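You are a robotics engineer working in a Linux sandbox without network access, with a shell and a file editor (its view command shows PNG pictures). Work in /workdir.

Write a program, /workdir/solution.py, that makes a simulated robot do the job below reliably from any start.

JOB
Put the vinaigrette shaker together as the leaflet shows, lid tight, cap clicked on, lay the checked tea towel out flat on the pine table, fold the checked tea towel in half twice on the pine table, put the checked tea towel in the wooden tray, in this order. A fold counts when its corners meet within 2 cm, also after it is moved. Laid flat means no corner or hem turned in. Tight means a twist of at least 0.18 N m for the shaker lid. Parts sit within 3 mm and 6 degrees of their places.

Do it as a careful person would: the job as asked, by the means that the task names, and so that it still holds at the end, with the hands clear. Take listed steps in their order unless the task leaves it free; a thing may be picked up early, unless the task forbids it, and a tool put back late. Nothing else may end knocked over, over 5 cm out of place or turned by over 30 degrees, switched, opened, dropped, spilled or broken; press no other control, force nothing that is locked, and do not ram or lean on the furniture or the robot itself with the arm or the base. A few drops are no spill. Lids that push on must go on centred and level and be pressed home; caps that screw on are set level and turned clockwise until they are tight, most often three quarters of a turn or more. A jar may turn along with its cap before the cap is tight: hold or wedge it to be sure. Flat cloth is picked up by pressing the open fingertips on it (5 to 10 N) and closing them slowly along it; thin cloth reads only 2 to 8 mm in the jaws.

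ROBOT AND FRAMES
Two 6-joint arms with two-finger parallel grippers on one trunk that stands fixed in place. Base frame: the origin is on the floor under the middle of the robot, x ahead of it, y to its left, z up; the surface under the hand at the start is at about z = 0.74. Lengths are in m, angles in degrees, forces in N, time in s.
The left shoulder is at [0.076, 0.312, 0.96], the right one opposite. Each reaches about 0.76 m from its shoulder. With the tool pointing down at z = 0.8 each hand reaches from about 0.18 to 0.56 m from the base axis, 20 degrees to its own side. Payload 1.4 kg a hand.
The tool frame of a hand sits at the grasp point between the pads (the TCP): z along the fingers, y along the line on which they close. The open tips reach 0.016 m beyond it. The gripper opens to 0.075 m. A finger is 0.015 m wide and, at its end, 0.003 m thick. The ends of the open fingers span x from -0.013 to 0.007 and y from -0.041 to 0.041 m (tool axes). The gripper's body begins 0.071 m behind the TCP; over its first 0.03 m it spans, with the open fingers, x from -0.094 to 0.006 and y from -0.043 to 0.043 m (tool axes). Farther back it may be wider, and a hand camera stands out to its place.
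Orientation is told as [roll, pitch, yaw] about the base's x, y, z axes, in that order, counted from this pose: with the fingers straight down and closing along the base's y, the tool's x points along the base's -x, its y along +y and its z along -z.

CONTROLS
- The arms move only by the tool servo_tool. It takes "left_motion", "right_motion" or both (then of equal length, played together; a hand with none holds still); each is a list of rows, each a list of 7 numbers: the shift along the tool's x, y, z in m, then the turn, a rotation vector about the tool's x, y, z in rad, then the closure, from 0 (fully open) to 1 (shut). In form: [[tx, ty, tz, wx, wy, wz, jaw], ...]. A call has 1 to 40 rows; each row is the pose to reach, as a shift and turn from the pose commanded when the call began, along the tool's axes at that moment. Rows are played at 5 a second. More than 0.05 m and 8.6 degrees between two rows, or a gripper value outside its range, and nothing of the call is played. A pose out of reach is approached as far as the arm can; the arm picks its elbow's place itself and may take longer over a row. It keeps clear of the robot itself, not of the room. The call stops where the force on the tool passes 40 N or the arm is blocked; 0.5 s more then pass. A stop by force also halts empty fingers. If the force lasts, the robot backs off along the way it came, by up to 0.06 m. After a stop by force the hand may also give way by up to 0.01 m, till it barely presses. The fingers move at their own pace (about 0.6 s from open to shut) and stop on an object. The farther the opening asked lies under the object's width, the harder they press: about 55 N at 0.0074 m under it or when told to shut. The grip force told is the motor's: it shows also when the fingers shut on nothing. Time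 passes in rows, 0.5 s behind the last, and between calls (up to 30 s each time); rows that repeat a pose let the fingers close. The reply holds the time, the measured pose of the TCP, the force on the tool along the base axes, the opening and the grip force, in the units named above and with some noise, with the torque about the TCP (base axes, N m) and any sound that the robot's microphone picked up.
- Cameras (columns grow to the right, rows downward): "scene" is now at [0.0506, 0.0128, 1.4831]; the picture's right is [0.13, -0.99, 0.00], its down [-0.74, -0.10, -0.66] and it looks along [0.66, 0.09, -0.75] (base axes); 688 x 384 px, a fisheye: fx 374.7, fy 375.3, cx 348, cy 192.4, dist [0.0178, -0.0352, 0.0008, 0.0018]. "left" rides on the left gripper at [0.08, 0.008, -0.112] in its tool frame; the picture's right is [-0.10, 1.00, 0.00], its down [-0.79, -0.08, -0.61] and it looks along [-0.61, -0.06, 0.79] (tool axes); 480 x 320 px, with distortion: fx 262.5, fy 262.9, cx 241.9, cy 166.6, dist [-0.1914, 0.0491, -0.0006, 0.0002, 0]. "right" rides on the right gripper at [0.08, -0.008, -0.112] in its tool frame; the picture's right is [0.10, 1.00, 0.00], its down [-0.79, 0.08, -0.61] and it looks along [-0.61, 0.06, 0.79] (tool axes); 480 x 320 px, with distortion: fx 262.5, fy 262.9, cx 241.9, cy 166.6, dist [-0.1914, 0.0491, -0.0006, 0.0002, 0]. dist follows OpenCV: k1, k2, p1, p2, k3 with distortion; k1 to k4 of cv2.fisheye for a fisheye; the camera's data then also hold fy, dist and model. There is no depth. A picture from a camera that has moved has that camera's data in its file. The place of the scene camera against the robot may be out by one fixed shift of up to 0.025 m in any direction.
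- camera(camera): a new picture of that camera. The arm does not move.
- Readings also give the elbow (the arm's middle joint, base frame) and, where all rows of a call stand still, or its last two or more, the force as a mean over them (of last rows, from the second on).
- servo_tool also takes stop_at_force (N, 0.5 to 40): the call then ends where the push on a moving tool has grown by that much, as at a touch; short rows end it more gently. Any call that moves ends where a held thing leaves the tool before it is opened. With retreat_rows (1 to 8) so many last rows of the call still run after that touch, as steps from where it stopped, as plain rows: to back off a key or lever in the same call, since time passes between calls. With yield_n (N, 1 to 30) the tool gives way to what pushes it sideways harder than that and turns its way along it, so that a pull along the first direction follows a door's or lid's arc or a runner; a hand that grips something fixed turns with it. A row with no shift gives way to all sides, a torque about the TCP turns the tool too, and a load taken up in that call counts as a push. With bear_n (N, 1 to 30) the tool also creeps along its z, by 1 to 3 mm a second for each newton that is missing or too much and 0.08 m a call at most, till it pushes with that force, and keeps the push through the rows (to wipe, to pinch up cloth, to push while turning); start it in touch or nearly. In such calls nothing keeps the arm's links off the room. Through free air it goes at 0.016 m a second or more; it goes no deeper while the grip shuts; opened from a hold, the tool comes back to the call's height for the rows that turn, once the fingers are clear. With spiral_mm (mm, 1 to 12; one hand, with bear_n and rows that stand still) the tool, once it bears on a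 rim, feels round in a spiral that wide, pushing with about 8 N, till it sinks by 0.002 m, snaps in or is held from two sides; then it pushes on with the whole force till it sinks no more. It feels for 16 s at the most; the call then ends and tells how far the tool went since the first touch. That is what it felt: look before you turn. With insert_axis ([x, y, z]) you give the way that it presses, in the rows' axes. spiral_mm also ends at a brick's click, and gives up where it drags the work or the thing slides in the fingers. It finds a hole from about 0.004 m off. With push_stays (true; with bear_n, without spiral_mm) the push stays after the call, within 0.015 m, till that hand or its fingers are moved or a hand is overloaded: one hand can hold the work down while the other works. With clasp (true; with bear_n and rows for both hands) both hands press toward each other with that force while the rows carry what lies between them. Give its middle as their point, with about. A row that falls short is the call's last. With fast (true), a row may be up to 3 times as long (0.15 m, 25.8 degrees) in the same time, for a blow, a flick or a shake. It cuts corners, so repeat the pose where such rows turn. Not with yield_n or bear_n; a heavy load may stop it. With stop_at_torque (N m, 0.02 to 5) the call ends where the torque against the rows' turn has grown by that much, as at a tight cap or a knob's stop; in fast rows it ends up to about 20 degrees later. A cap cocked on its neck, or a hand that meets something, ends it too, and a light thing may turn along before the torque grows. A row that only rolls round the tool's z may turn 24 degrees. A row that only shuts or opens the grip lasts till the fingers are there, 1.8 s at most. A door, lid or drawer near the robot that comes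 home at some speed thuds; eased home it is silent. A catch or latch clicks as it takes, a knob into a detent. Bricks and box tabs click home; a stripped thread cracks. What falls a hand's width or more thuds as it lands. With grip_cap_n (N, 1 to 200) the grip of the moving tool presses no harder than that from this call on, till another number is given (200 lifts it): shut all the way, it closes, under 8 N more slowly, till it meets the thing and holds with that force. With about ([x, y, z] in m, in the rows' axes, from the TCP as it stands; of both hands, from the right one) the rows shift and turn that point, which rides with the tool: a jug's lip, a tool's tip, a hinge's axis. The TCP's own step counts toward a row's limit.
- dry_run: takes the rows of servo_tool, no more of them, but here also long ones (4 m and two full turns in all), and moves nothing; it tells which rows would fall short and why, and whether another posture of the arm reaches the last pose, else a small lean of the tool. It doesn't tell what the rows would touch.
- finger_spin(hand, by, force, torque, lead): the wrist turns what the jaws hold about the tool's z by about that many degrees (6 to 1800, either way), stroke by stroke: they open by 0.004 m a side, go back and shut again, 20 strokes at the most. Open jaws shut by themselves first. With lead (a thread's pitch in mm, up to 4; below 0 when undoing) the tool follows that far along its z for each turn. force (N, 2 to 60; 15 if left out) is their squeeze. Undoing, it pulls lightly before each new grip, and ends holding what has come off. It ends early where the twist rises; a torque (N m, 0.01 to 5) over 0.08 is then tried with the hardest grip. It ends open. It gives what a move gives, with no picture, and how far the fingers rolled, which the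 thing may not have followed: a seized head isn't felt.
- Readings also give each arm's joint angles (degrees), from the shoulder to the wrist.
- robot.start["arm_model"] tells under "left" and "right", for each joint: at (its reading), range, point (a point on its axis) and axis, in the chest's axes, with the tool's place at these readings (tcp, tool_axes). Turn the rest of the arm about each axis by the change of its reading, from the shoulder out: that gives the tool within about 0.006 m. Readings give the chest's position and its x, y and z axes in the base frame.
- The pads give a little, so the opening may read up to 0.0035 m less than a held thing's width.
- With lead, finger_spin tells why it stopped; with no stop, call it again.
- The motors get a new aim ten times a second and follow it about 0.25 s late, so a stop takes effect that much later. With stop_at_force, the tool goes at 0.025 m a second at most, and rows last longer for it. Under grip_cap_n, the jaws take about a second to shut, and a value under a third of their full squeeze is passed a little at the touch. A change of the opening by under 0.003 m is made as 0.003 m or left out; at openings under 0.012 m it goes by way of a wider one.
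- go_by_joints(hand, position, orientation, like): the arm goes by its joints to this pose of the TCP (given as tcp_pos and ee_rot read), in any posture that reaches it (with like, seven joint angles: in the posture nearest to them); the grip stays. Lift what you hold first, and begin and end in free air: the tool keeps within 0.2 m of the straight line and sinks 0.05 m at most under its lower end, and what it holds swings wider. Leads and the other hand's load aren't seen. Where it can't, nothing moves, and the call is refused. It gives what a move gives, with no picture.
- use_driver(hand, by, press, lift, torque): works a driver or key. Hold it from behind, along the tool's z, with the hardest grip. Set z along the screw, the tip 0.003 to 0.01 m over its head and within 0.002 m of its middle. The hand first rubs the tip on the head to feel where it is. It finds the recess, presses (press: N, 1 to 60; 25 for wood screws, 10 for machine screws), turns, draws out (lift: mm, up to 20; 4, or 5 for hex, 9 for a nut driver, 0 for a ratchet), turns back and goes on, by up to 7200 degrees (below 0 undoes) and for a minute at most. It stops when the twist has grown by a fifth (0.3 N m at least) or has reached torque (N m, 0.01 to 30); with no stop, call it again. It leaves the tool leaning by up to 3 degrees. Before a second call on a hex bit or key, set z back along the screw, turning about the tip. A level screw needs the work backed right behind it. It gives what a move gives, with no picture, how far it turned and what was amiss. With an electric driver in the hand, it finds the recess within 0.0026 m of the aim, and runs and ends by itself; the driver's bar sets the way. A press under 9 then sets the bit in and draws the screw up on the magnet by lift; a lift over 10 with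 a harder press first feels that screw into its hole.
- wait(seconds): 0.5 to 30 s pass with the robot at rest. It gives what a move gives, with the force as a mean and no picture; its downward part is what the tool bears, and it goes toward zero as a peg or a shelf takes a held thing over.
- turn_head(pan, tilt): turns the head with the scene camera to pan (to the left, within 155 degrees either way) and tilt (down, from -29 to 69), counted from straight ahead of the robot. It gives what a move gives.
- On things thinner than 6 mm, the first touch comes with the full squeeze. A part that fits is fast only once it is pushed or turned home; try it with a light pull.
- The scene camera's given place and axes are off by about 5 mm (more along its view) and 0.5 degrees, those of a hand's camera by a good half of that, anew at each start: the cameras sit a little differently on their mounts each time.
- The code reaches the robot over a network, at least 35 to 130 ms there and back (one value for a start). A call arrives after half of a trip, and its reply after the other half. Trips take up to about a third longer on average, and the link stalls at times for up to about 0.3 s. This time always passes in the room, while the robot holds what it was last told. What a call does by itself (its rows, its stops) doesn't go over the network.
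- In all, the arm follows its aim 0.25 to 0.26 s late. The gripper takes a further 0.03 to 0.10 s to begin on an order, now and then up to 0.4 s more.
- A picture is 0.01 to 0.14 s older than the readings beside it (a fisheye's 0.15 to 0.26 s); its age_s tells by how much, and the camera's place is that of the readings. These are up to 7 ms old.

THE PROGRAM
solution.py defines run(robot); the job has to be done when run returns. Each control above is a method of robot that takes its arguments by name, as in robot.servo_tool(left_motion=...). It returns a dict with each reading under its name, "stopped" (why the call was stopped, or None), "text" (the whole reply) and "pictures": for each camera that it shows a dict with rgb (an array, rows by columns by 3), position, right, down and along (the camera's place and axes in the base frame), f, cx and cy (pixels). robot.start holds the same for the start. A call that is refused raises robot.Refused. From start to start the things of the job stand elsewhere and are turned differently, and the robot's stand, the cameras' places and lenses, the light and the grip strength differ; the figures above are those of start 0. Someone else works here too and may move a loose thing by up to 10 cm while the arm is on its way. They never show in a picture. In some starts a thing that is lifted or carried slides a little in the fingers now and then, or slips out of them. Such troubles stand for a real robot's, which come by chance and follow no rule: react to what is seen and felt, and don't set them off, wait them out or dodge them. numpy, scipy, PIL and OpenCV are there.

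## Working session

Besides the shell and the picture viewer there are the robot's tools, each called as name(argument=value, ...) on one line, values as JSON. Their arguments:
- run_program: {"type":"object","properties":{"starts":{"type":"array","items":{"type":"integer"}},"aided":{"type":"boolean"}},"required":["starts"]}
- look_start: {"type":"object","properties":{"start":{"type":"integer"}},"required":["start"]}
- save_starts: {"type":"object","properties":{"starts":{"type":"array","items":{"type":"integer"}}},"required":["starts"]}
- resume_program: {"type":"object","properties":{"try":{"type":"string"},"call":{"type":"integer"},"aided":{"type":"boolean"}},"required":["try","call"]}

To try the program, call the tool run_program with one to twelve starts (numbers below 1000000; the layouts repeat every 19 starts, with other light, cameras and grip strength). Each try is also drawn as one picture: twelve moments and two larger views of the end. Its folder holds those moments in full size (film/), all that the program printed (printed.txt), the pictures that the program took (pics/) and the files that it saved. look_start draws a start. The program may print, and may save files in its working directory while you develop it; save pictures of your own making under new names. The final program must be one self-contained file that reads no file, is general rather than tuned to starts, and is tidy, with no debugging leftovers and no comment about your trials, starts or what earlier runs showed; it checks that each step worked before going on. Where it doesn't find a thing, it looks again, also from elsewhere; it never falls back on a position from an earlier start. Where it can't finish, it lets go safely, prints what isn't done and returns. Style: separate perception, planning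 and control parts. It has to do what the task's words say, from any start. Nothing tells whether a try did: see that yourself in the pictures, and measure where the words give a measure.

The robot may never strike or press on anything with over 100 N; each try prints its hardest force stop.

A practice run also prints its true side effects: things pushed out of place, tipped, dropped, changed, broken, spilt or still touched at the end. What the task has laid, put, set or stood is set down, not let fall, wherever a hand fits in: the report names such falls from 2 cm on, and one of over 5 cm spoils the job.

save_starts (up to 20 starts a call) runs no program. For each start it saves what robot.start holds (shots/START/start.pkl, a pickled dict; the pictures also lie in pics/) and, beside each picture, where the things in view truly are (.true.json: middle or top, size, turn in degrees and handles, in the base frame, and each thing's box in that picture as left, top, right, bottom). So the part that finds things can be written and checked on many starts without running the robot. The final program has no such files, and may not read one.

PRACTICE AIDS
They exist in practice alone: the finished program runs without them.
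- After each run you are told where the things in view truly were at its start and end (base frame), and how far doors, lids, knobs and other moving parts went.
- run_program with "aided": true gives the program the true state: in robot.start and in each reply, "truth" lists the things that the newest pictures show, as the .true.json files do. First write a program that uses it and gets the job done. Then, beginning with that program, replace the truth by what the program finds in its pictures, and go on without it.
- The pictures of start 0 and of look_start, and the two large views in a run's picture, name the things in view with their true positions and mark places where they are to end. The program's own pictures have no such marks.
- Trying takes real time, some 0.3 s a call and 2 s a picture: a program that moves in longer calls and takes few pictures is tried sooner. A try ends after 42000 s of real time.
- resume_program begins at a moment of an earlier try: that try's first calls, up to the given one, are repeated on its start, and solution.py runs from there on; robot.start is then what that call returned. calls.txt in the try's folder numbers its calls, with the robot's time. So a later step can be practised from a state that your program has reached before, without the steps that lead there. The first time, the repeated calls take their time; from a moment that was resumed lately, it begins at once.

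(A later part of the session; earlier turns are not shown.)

View /workdir/view/a.png

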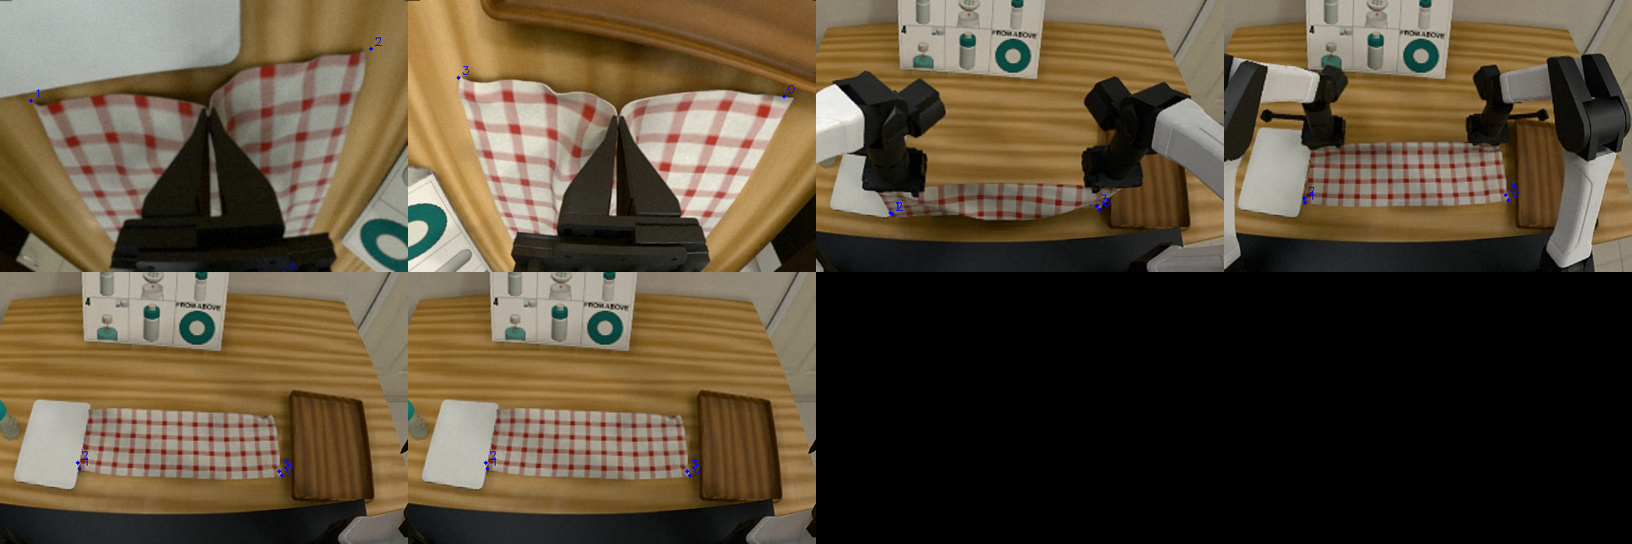

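```bash
cd /workdir/dev; ./tr.sh 036_start62 | grep '>' ; python3 - <<'P'
from env import *
L=load_log('036_start62'); print(L['calls'][-1][2]['text'][:900]); print(len(L['calls'][-1][1]['left_motion']))
P
grep -h "out of reach" ../runs/030*/trace.txt ../runs/029*/trace.txt | grep '>' | cut -c1-220
```

```text
[381] > left hand out of reach, approached as far as the arm can: row 24 (row 24: the arm would meet the other arm; short by 0.004 m and 0.0 degrees)
<run_path>.Trouble: the arm was stopped: out of reach
time: 807.4
left_tcp_pos: [0.2565, -0.0438, 0.8489]
left_ee_rot: [-1.6, -1.5, 2.0]
left_force: [-1.2, 3.2, -0.3]
left_torque: [0.03, 0.06, -0.06]
left_opening: 0.0414
left_grip_force: 0.0
left_joint angles: [55.1, 35.1, 0.0, 88.5, 54.2, 90.4, 57.0]
left_elbow: [0.1578, 0.1589, 1.176]
left hand out of reach, approached as far as the arm can: row 24 (row 24: the arm would meet the other arm; short by 0.004 m and 0.0 degrees)
right_tcp_pos: [0.5741, -0.0573, 0.8267]
right_ee_rot: [-3.0, -31.7, 1.9]
right_force: [-1.7, -2.0, 0.8]
right_torque: [0.02, 0.06, 0.05]
right_opening: 0.0408
right_grip_force: 0.1
right_joint angles: [28.3, 58.1, 0.0, 55.4, 38.8, 106.3, 23.2]
right_elbow: [0.2751, -0.184, 1.1]
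left joints allow a turn about the tool's z of: [0.0, -60.0]
right joints allow a turn about the tool's z of: [90.0, 0.0]
chest position: [-0.0001, 0.0001, 0.96]
chest axes: [[1.0, 0.0, 0.0], [
25
[240]    > left hand out of reach, approached as far as the arm can: row 16 (row 16: the arm would meet the robot's body; short by 0.018 m and 0.0 degrees)
[253]    > left hand out of reach, approached as far as the arm can: row 16 (row 16: the arm would meet the robot's body; short by 0.012 m and 0.0 degrees)
[266]    > left hand out of reach, approached as far as the arm can: row 16 (row 16: the arm would meet the robot's body; short by 0.007 m and 0.0 degrees)
[341]    > left hand out of reach, approached as far as the arm can: row 2 (row 2: joint 4 at its end (1 is at the shoulder); short by 0.007 m and 2.0 degrees)
```

```bash
cd /workdir/dev; cat > xd.py <<'P'
def resume(robot):
    rig,(layout,parts,spread)=restore(robot,BLOB); job=TowelJob(rig,layout,parts.values()); return job
def rows_for(arm,poses):
    o=arm.chain.forward(arm.aim).inverse()
    return [vec(o.then(p).p,np.radians(rotvec_of(o.then(p).R)),0.5).tolist() for p in poses]
def probe(rig,n,m):
    rng=np.random.default_rng(1); out=[]
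    def rnd(arm,p):
        for _ in range(30):
            o=arm.outward(p); P=Pose(p,tool_axes(o+rng.uniform(-105,105),rng.choice([0,0,rng.uniform(-20,50)]),o+rng.uniform(-40,40)))
            if arm.chain.margin(arm.chain.inverse(P))>4: return P
    while len(out)<n+m:
        both=len(out)<n; ways={}
        c=vec(rng.uniform(0.3,0.44),rng.uniform(-0.22,0.15),rng.choice([0.77,rng.uniform(0.77,1.1)])); u=heading(90+rng.uniform(-100,100))
        for arm in rig.arms if both else [rig.arms[len(out)%2]]:
            if both: a,b=c+u*arm.side*0.15+vec(0,0.05*arm.side,0),c+u*arm.side*0.04
            else:
                b=vec(0.15,rng.uniform(-0.2,0.3)*arm.side,c[2]); a=b+vec(0.17,0.03*arm.side,0)
            P=rnd(arm,a)
            if P is None: break
            ways[arm]=[Pose(a+(b-a)*k/24,P.R) for k in range(25)]
        else:
            ok=min(next((k for k,P in enumerate(w) if a.chain.margin(a.chain.inverse(P))<2),25) for a,w in ways.items())
            if ok<12: continue
            ways={a:[Pose(vec(0.33,0.3*a.side,0.95),tool_axes(0))]+w[:ok] for a,w in ways.items()}
            try: t=rig.robot.robot.dry_run(**{a.name+'_motion':rows_for(a,w) for a,w in ways.items()})['text']
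            except Exception as e: t='EXC '+str(e)
            out.append(({a.name:[(P.p,P.R) for P in w] for a,w in ways.items()},t))
    pickle.dump(out,open('dry.pkl','wb'))
    for o in out[:2]+out[-1:]: print(o[1][:500])
P
./mk.sh xd.py 030_start62 laid 'probe(rig,500,200)'
```

```text
resume 030_start62 call 379
```

resume_program(try="030_start62", call=379)

```text
start 62: the program ran to its end; ended at 855 s after 700 calls; force stops 0; side effects: none; picture: runs/037_start62/film.png
truly, at the start (base frame, m): vinaigrette shaker middle [0.567, 0.199, 0.767], turned 81.0 degrees; strainer insert middle [0.406, 0.342, 0.754], turned -126.0 degrees; shaker lid middle [0.308, 0.396, 0.764], turned -136.0 degrees; spout cap middle [0.326, 0.236, 0.755], turned -21.0 degrees; checked tea towel middle [0.373, -0.029, 0.764], its own corners [[0.402, -0.084, 0.741], [0.246, 0.004, 0.741], [0.295, -0.092, 0.743], [0.57, -0.007, 0.741]], 16% lying open; pine table top [0.535, -0.05, 0.74], turned -90.0 degrees; linen tray top [0.336, -0.437, 0.745], turned -99.0 degrees; prep board middle [0.36, 0.296, 0.743], turned -94.0 degrees
truly, at the end (base frame, m): vinaigrette shaker middle [0.387, 0.424, 0.8], turned 4.0 degrees; shaker lid middle [0.387, 0.424, 0.862], turned 98.0 degrees; spout cap middle [0.387, 0.424, 0.878], turned 9.0 degrees; checked tea towel middle [0.413, -0.043, 0.742], its own corners [[0.231, -0.281, 0.757], [0.252, 0.201, 0.742], [0.595, 0.202, 0.741], [0.566, -0.292, 0.741]], 95% lying open; pine table top [0.535, -0.05, 0.74], turned -90.0 degrees; linen tray top [0.336, -0.437, 0.745], turned -99.0 degrees; wooden tray middle [0.336, -0.437, 0.755], turned -99.0 degrees; prep board middle [0.36, 0.296, 0.743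], turned -94.0 degrees
every row is in reach
right hand would fall short: row 19 (row 19: the arm would meet the other arm; short by 0.006 m and 0.0 degrees; another posture of the arm reaches the last pose)
every row is in reach
real 147 calls 379
```

```bash
cd /workdir/dev; cat > d1.py <<'P'
from env import *
import re,collections
D=pickle.load(open('/workdir/runs/037_start62/dry.pkl','rb'))
ch={'left':Chain(1),'right':Chain(-1)}
print(collections.Counter(re.sub(r'[-\d.]+','#',m) for w,t in D for m in re.findall(r'row \d+: ([^;]*)',t)))
pairs=[];body=[]
for w,t in D:
    n=len(next(iter(w.values()))); m=[(int(a),b) for a,b in re.findall(r'row (\d+): ([^;]*)',t)]; k,why=min(m) if m else (n+1,'')
    q=lambda i:{a:ch[a].inverse(Pose(*w[a][i])) for a in w}
    if k<=3: continue
    if len(w)==2 and ('other arm' in why): pairs+=[(q(k-2),0),(q(k-1),1)]
    elif len(w)==2 and not why: pairs.append((q(n-1),0))
    if 'body' in why and len(w)==1: body+=[(q(k-2),0),(q(k-1),1)]
    elif len(w)==1 and not why: body.append((q(n-1),0))
print(len(pairs),sum(p[1] for p in pairs),len(body),sum(p[1] for p in body)); pickle.dump((pairs,body),open('/tmp/dry.pkl','wb'))
def joints(a,q):
    P,pts,_=ch[a].frames(q); return P,pts
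names=['upper','fore','link','hand']
def segs(a,q):
    P,pts=joints(a,q); s=np.linspace(0,1,25)[:,None]
    return [pts[1]+(pts[2]-pts[1])*s,pts[2]+(pts[3]-pts[2])*s,pts[3]+(pts[4]-pts[3])*s,pts[4]+(P.to_base(vec(0.044*0,0,0))-pts[4])*s]
M=np.array([[[norm(x[:,None]-y).min() for y in segs('right',q['right'])] for x in segs('left',q['left'])] for q,l in pairs]); lab=np.array([l for q,l in pairs])
print('free min\n',np.percentile(M[lab==0],1,axis=0)); print('hit min-dist',np.percentile(M[lab==1].min((1,2)),[0,10,50,90,100]), 'free',np.percentile(M[lab==0].min((1,2)),[0,10,50]))
print(np.bincount(M[lab==1].reshape(-1,16).argmin(1),minlength=16).reshape(4,4))
print(ch['left'].frames(vec(0,0,90,0,0,0)))
P
python3 d1.py
```

```text
Counter({"the arm would meet the robot's body": 227, 'the arm would meet the other arm': 134, 'joint # at its end (# is at the shoulder)': 42})
478 102 312 128
free min
 [[0.274 0.189 0.193 0.231]
 [0.19  0.008 0.009 0.071]
 [0.191 0.016 0.013 0.014]
 [0.21  0.072 0.013 0.006]]
hit min-dist [0.058 0.082 0.128 0.146 0.216] free [0.002 0.038 0.08 ]
[[ 0  0  0  0]
 [ 0 26  3  0]
 [ 0  4 11  8]
 [ 0  0 11 39]]
(Pose(p=array([0.565, 0.3  , 1.24 ]), R=array([[ 0.,  0.,  1.],
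       [ 0.,  1.,  0.],
       [-1.,  0.,  0.]])), array([[0.06 , 0.3  , 0.96 ],
       [0.08 , 0.3  , 0.96 ],
       [0.08 , 0.3  , 1.224],
       [0.325, 0.3  , 1.284],
       [0.399, 0.3  , 1.284],
       [0.399, 0.3  , 1.284]]), array([[0., 0., 1.],
       [0., 1., 0.],
       [0., 1., 0.],
       [0., 1., 0.],
       [0., 0., 1.],
       [1., 0., 0.]]))
```

```bash
cd /workdir/dev; cat >> d1.py <<'P'
print(collections.Counter((l.split()[0],m) for w,t in D if len(w)==2 for l in t.split('\n') for m in re.findall(r'meet the (\w+)',l)))
c=0
for w,t in D:
    if len(w)==2:
        n=len(w['left']); d=[min(norm(x[:,None]-y).min() for y in segs('right',ch['right'].inverse(Pose(*w['right'][i]))) for x in segs('left',ch['left'].inverse(Pose(*w['left'][i])))) for i in range(1,n)]
        if min(d)<0.05 and c<7: c+=1; print(n,np.round(d[::3],2),t[:330])
P
python3 d1.py | tail -16
```

```text
       [0.399, 0.3  , 1.284],
       [0.399, 0.3  , 1.284]]), array([[0., 0., 1.],
       [0., 1., 0.],
       [0., 1., 0.],
       [0., 1., 0.],
       [0., 0., 1.],
       [1., 0., 0.]]))
Counter({('left', 'other'): 105, ('right', 'robot'): 58, ('left', 'robot'): 40, ('right', 'other'): 29})
26 [0.32 0.28 0.24 0.2  0.16 0.12 0.08 0.04 0.01] every row is in reach
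26 [0.12 0.1  0.08 0.06 0.04 0.02 0.   0.03 0.04] every row is in reach
26 [0.27 0.24 0.22 0.19 0.16 0.13 0.1  0.07 0.04] every row is in reach
26 [0.2  0.18 0.15 0.13 0.1  0.08 0.05 0.03 0.01] left hand would fall short: row 17 (row 17: the arm would meet the other arm; short by 0.004 m and 0.0 degrees; another posture of the arm reaches the last pose)
right hand would fall short: row 2, 3, 4, 5, 6, 7 (row 2: the arm would meet the robot's body; short by 0.05 m and 2.0 degrees; another posture of the arm reaches the l
26 [0.28 0.25 0.22 0.18 0.15 0.12 0.09 0.06 0.04] left hand would fall short: row 15 (row 15: the arm would meet the other arm; short by 0.005 m and 0.0 degrees; another posture of the arm reaches the last pose)
26 [0.31 0.27 0.23 0.19 0.16 0.12 0.08 0.04 0.01] left hand would fall short: row 16 (row 16: the arm would meet the other arm; short by 0.003 m and 0.0 degrees; another posture of the arm reaches the last pose)
26 [0.31 0.28 0.25 0.21 0.18 0.14 0.1  0.07 0.03] every row is in reach
```

```bash
cd /workdir/dev; cat > xd.py <<'P'
def resume(robot):
    rig,(layout,parts,spread)=restore(robot,BLOB); job=TowelJob(rig,layout,parts.values()); return job
def rows_for(arm,poses):
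    o=arm.chain.forward(arm.aim).inverse()
    return [vec(o.then(p).p,np.radians(rotvec_of(o.then(p).R)),0.5).tolist() for p in poses]
def probe(rig,n,m):
    rng=np.random.default_rng(2); out=[]; L,R=rig.arms
    def rnd(arm,p):
        for _ in range(30):
            o=arm.outward(p); P=Pose(p,tool_axes(o+rng.uniform(-105,105),rng.choice([0,rng.uniform(-20,50)]),o+rng.uniform(-40,40)))
            if arm.chain.margin(arm.chain.inverse(P))>6: return P
    for i in range(n):
        P=None
        while P is None: P=rnd(L,vec(rng.uniform(0.28,0.46),rng.uniform(-0.2,0.1),rng.uniform(0.81,0.9)))
        try: rig.follow({L:[P]},pace=0.04)
        except Trouble as t: print(t)
        k=0
        while k<m:
            u=heading(-90+rng.uniform(-100,100)); c=P.p+UP*rng.uniform(-0.03,0.03); a=c+u*rng.uniform(0.2,0.28)+vec(0,-0.15,0); b=c+u*rng.uniform(0.02,0.2)
            Q=rnd(R,a)
            if Q is None or a[0]<0.25: continue
            w=[Pose(a+(b-a)*j/30,Q.R) for j in range(31)]; ok=next((j for j,X in enumerate(w) if R.chain.margin(R.chain.inverse(X))<2 or X.p[0]<0.24),31)
            if ok<15: continue
            w=[Pose(vec(0.36,-0.45,0.95),tool_axes(0))]+w[:ok]; k+=1
            try: t=rig.robot.robot.dry_run(right_motion=rows_for(R,w))['text']
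            except Exception as e: t='EXC '+str(e)
            out.append((L.q.copy(),L.aim.copy(),[(X.p,X.R) for X in w],t))
    pickle.dump(out,open('dry.pkl','wb'))
P
./mk.sh xd.py 030_start62 laid 'probe(rig,30,30)'
```

```text
resume 030_start62 call 379
```

resume_program(try="030_start62", call=379)

```text
start 62: the program ran to its end; ended at 1004 s after 930 calls; force stops 0; side effects: none; picture: runs/038_start62/film.png
truly, at the start (base frame, m): vinaigrette shaker middle [0.567, 0.199, 0.767], turned 81.0 degrees; strainer insert middle [0.406, 0.342, 0.754], turned -126.0 degrees; shaker lid middle [0.308, 0.396, 0.764], turned -136.0 degrees; spout cap middle [0.326, 0.236, 0.755], turned -21.0 degrees; checked tea towel middle [0.373, -0.029, 0.764], its own corners [[0.402, -0.084, 0.741], [0.246, 0.004, 0.741], [0.295, -0.092, 0.743], [0.57, -0.007, 0.741]], 16% lying open; pine table top [0.535, -0.05, 0.74], turned -90.0 degrees; linen tray top [0.336, -0.437, 0.745], turned -99.0 degrees; prep board middle [0.36, 0.296, 0.743], turned -94.0 degrees
truly, at the end (base frame, m): vinaigrette shaker middle [0.387, 0.424, 0.8], turned 4.0 degrees; shaker lid middle [0.387, 0.424, 0.862], turned 98.0 degrees; spout cap middle [0.387, 0.424, 0.878], turned 9.0 degrees; checked tea towel middle [0.413, -0.043, 0.742], its own corners [[0.231, -0.281, 0.757], [0.252, 0.201, 0.742], [0.595, 0.202, 0.741], [0.566, -0.292, 0.741]], 95% lying open; pine table top [0.535, -0.05, 0.74], turned -90.0 degrees; linen tray top [0.336, -0.437, 0.745], turned -99.0 degrees; wooden tray middle [0.336, -0.437, 0.755], turned -99.0 degrees; shaker leaflet middle [0.772, 0.039, 0.873], turned -96.0 degrees
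the arm was stopped: out of reach
real 206 calls 409
```

```bash
cd /workdir/dev; cat > d2.py <<'P'
from env import *
import re,collections
D=pickle.load(open('/workdir/runs/038_start62/dry.pkl','rb'))
cl,cr=Chain(1),Chain(-1); pairs=[]
for q,aim,w,t in D:
    n=len(w); m=[(int(a),b) for a,b in re.findall(r'row (\d+): ([^;]*)',t)]; k,why=min(m) if m else (n+1,'')
    if k<=3 or 'EXC' in t: continue
    Q=lambda i:cr.inverse(Pose(*w[i]))
    if 'other arm' in why: pairs+=[(q,Q(k-2),0),(q,Q(k-1),1)]
    elif not why: pairs.append((q,Q(n-1),0))
lab=np.array([p[2] for p in pairs]); print(len(lab),lab.sum()); pickle.dump(pairs,open('/tmp/pairs.pkl','wb'))
def segs(c,q):
    P,pts,_=c.frames(q); s=np.linspace(0,1,25)[:,None]
    return [pts[1]+(pts[2]-pts[1])*s,pts[2]+(pts[3]-pts[2])*s,pts[3]+(pts[4]-pts[3])*s,pts[4]+(P.p-pts[4])*s]
M=np.array([[[norm(x[:,None]-y).min() for y in segs(cr,b)] for x in segs(cl,a)] for a,b,l in pairs])
print('free min\n',np.percentile(M[lab==0],1,axis=0)); print('hit min-dist',np.percentile(M[lab==1].min((1,2)),[0,10,50,90,100]), 'free',np.percentile(M[lab==0].min((1,2)),[0,10,50]))
print(np.bincount(M[lab==1].reshape(-1,16).argmin(1),minlength=16).reshape(4,4))
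P
python3 d2.py
```

```text
1310 416
free min
 [[0.341 0.298 0.301 0.316]
 [0.159 0.092 0.114 0.132]
 [0.156 0.092 0.111 0.111]
 [0.168 0.119 0.102 0.026]]
hit min-dist [0.027 0.079 0.119 0.136 0.204] free [0.002 0.077 0.129]
[[  0   0   0   0]
 [  0  21   1   0]
 [  0  57  70  18]
 [  0   3  81 165]]
```

```bash
cd /workdir/dev; cat > d3.py <<'P'
from env import *
from scipy.optimize import least_squares
pairs=pickle.load(open('/tmp/pairs.pkl','rb')); cl,cr=Chain(1),Chain(-1); lab=np.array([p[2] for p in pairs])
def pre(c,qs):
    F=[c.frames(q) for q in qs]; return np.array([f[0].p for f in F]),np.array([f[0].R for f in F]),np.array([f[1] for f in F])
A,B=pre(cl,[p[0] for p in pairs]),pre(cr,[p[1] for p in pairs])
s=np.linspace(0,1,6)[:,None]
def balls(F,x):
    p,R,pts=F
    fore=pts[:,2,None]+(pts[:,3]-pts[:,2])[:,None]*np.linspace(0.3,1,8)[:,None]; link=pts[:,3,None]+(pts[:,4]-pts[:,3])[:,None]*s[2::3]
    h=x[2:].reshape(-1,4); hand=p[:,None]+np.einsum('nij,kj->nki',R,h[:,:3])
    return np.concatenate([fore,link,hand],1),np.r_[[x[0]]*8,[x[1]]*2,h[:,3]]
def gap(x):
    (a,r),(b,_)=balls(A,x),balls(B,x); return (norm(a[:,:,None]-b[:,None])-r[:,None]-r).min((1,2))
def fit(x0):
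    def res(x):
        g=gap(x); m=np.where(lab==1,np.maximum(g+0.001,0),np.maximum(0.001-g,0)); return np.r_[m/0.004,(x-x0)/0.05]
    r=least_squares(res,x0,loss='soft_l1',x_scale=0.01,max_nfev=60); g=gap(r.x)
    print(r.x[:2],'\n',r.x[2:].reshape(-1,4),'\nhit',np.percentile(g[lab==1],[50,90,99,100]),'free',np.percentile(g[lab==0],[0,1,10])); return r.x
if __name__=='__main__':
    fit(np.r_[0.055,0.06, -0.044,0,-0.13,0.06, -0.044,0,-0.09,0.06, -0.02,0,-0.03,0.03, 0,0,0,0.02, 0.08,0,-0.11,0.03])
    fit(np.r_[0.055,0.06, -0.044,0,-0.13,0.06, -0.044,0.05,-0.09,0.04, -0.044,-0.05,-0.09,0.04,-0.044,0,-0.06,0.04, -0.02,0,-0.03,0.03, 0,0,0,0.02, 0.08,0,-0.11,0.03])
P
python3 d3.py
```

```text
[0.043 0.065] 
 [[-0.068  0.013 -0.174  0.038]
 [-0.051 -0.004 -0.083  0.04 ]
 [-0.035 -0.015  0.008  0.024]
 [ 0.001  0.006 -0.006 -0.017]
 [ 0.129 -0.024 -0.117 -0.01 ]] 
hit [-0.003  0.011  0.031  0.062] free [-0.036 -0.022 -0.005]
[0.043 0.065] 
 [[-0.09   0.045 -0.187  0.004]
 [-0.036  0.146 -0.133 -0.047]
 [-0.094 -0.049 -0.063 -0.012]
 [-0.07   0.005 -0.057  0.012]
 [-0.021  0.004 -0.028  0.015]
 [ 0.004 -0.01  -0.003  0.006]
 [ 0.119 -0.033 -0.105  0.003]] 
hit [-0.002  0.01   0.026  0.05 ] free [-0.036 -0.023 -0.004]
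```

```bash
cd /workdir/dev; cat > d4.py <<'P'
from fake import *
pairs=pickle.load(open('/tmp/pairs.pkl','rb')); cl,cr=Chain(1),Chain(-1); lab=np.array([p[2] for p in pairs])
RAD=np.r_[[0.046]*7,[0.065]*3,0.055,0.048,0.04,0.025]
def balls(c,q):
    P,pts,_=c.frames(q)
    return np.vstack([np.linspace(pts[2],pts[3],8)[:7],np.linspace(pts[3],pts[4],3),P.to_base(np.array([[-0.044,0,-0.125],[-0.044,0,-0.085],[-0.035,0,-0.045],[-0.015,0,-0.005]]))])
def gap(a,b): return (norm(a[:,None]-b)-RAD[:,None]-RAD).min()
if __name__=='__main__':
    g=np.array([gap(balls(cl,a),balls(cr,b)) for a,b,l in pairs]); print('hit',np.percentile(g[lab==1],[50,90,95,99]),'free',np.percentile(g[lab==0],[1,10,25]))
    rig=FakeRig('030_start62','laid'); layout,parts,spread=rig.extra; room=Room(layout,[],heap=False); room.distance=lambda p:min(np.maximum(p[:,0]-PLATFORM_FRONT,p[:,2]-PLATFORM_TOP).min(),0.03); L,R=rig.arms
    def opts(arm,p,line):
        o=[]
        for side,turn,pitch in itertools.product((0,180),(0,-15,15),range(-40,41,8)):
            P=tips_at(vec(p,TABLE),tool_axes(line+side+turn,pitch))
            if awkwardness(arm,P,room,0.04)<math.inf: o.append(((round(wrap(line+side+turn)),pitch),balls(arm.chain,arm.joints_for(P)),P.to_base(BODY_POINTS[::3])))
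        return o
    def test(a,b):
        line=bearing(vec(a)-vec(b)); A,B=opts(L,a,line),opts(R,b,line); r=[]
        for x in A:
            t=cKDTree(x[2])
            for y in B: r.append((min(gap(x[1],y[1]),t.query(y[2])[0].min()),x[0],y[0]))
        r.sort(key=lambda z:-z[0]); easy=[z for z in r if z[0]>0.02]; easy.sort(key=lambda z:abs(z[1][1])+abs(z[2][1]))
        print(np.round(a,2),np.round(b,2),[(round(z[0],3),)+z[1:] for z in r[:1]+easy[:1]])
    for y in (-0.15,-0.05,0.02): test((0.25,y),(0.565,y))
    for y in (-0.2,-0.1,0,0.1): test((0.25,y),(0.475,y))
    for y in (-0.15,-0.05,0.02): test((0.28,y),(0.425,y))
    for y in (-0.2,0): test((0.36,y+0.073),(0.36,y-0.073)); test((0.36,y+0.11),(0.36,y-0.11)); test((0.28,y+0.08),(0.44,y-0.08)); test((0.31,y+0.052),(0.414,y-0.052))
P
python3 d4.py | sed 's/np.float64//g'
```

```text
hit [-0.003  0.012  0.032  0.088] free [-0.035 -0.007  0.002]
[ 0.25 -0.15] [ 0.56 -0.15] [((0.054), (-180, 0), (15, 32)), ((0.036), (-180, 0), (15, 16))]
[ 0.25 -0.05] [ 0.56 -0.05] [((0.068), (-180, 0), (15, 32)), ((0.059), (-180, 0), (15, 24))]
[0.25 0.02] [0.56 0.02] [((0.074), (-180, 0), (15, 40)), ((0.072), (-180, 0), (15, 32))]
[ 0.25 -0.2 ] [ 0.48 -0.2 ] []
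[ 0.25 -0.1 ] [ 0.48 -0.1 ] [((0.033), (-180, 0), (0, 0)), ((0.033), (-180, 0), (0, 0))]
[0.25 0.  ] [0.48 0.  ] [((0.015), (-165, 16), (15, 16))]
[0.25 0.1 ] [0.48 0.1 ] [((0.007), (-165, 8), (15, 32))]
[ 0.28 -0.15] [ 0.42 -0.15] [((0.011), (-165, -8), (0, -16))]
[ 0.28 -0.05] [ 0.42 -0.05] [((0.008), (0, 16), (-15, -8))]
[0.28 0.02] [0.42 0.02] [((0.009), (0, 16), (0, 16))]
[ 0.36 -0.13] [ 0.36 -0.27] [((0.12), (-105, 40), (-90, -40)), ((0.03), (-90, 16), (-75, -16))]
[ 0.36 -0.09] [ 0.36 -0.31] [((0.192), (-105, 40), (-90, -40)), ((0.026), (-105, 0), (-75, 0))]
[ 0.28 -0.12] [ 0.44 -0.28] [((0.18), (-60, 40), (-60, -32)), ((0.036), (-45, 0), (-45, 0))]
[ 0.31 -0.15] [ 0.41 -0.25] [((0.125), (-45, 40), (-60, -40)), ((0.033), (-45, 8), (-60, -24))]
[0.36 0.07] [ 0.36 -0.07] [((0.144), (90, -40), (-75, -40)), ((0.033), (-90, 0), (-75, -32))]
[0.36 0.11] [ 0.36 -0.11] [((0.201), (-90, 40), (-90, -40)), ((0.03), (-90, 0), (-90, 0))]
[0.28 0.08] [ 0.44 -0.08] [((0.2), (-60, 40), (-60, -40)), ((0.036), (-45, 0), (-45, 0))]
[0.31 0.05] [ 0.41 -0.05] [((0.129), (-45, 40), (-60, -40)), ((0.033), (-45, 0), (-45, -32))]
```

```bash
cd /workdir/dev; cat > d5.py <<'P'
from d4 import *
from scipy.optimize import least_squares
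_,body=pickle.load(open('/tmp/dry.pkl','rb')); ch={'left':cl,'right':cr}
X=np.array([balls(ch[a],q)*(1,ch[a].base[1]/0.3,1) for w,l in body for a,q in w.items()]); lab=np.array([l for w,l in body])
def boxd(p,front,half,lo,hi):
    d=np.stack([p[...,0]-front,abs(p[...,1])-half,np.maximum(p[...,2]-hi,lo-p[...,2])],-1); return norm(np.maximum(d,0))+np.minimum(d.max(-1),0)
def g(x): return (np.minimum(boxd(X,x[0],x[1],0,x[2]),boxd(X,x[3],x[4],0,x[5]))-RAD).min(1)
x0=np.array([0.135,0.5,0.89,0.05,0.1,1.5])
r=least_squares(lambda x:np.r_[np.where(lab==1,np.maximum(g(x)+0.001,0),np.maximum(0.001-g(x),0))/0.004,(x-x0)/0.1],x0,loss='soft_l1',x_scale=0.01); print(r.x); G=g(r.x)
print('hit',np.percentile(G[lab==1],[0,10,50,90,95,99]),'free',np.percentile(G[lab==0],[1,10,25]))
d=np.stack([boxd(X,r.x[0],r.x[1],0,r.x[2]),boxd(X,r.x[3],r.x[4],0,r.x[5])],1)-RAD
print(np.bincount(d[lab==1].reshape(-1,28).argmin(1),minlength=28).reshape(2,14))
for k in np.argsort(-G*(lab==1))[:8]: print(round(G[k],3),X[k,9],X[k,-1])
print([ (round(X[k,-1,2],2),round(X[k,-1,1],2),round(X[k,:,0].min(),2)) for k in np.flatnonzero(lab==1) if X[k,-1,2]>0.93])
P
python3 d5.py | sed 's/np.float64//g'
```

```text
[ 0.181  0.5    0.854 -0.008  0.201  1.5  ]
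hit [-0.043 -0.02  -0.003  0.012  0.026  0.059] free [-0.034 -0.013 -0.   ]
[[ 0  0  0  0  0  0  0  0  0  7  8 53  7 51]
 [ 0  0  0  0  0  0  0  1  0  1  0  0  0  0]]
0.066 [0.282 0.005 0.938] [ 0.318 -0.021  0.78 ]
0.064 [0.284 0.251 0.933] [0.298 0.197 0.778]
0.045 [0.255 0.118 0.936] [0.309 0.13  0.781]
0.041 [0.257 0.057 0.928] [ 0.303 -0.001  0.781]
0.035 [0.269 0.147 0.902] [0.304 0.045 0.779]
0.03 [0.087 0.203 1.093] [0.187 0.27  0.983]
0.028 [0.239 0.165 0.928] [0.315 0.149 0.783]
0.023 [0.082 0.175 1.039] [0.19  0.211 0.921]
[((0.98), (0.27), (0.02))]
```

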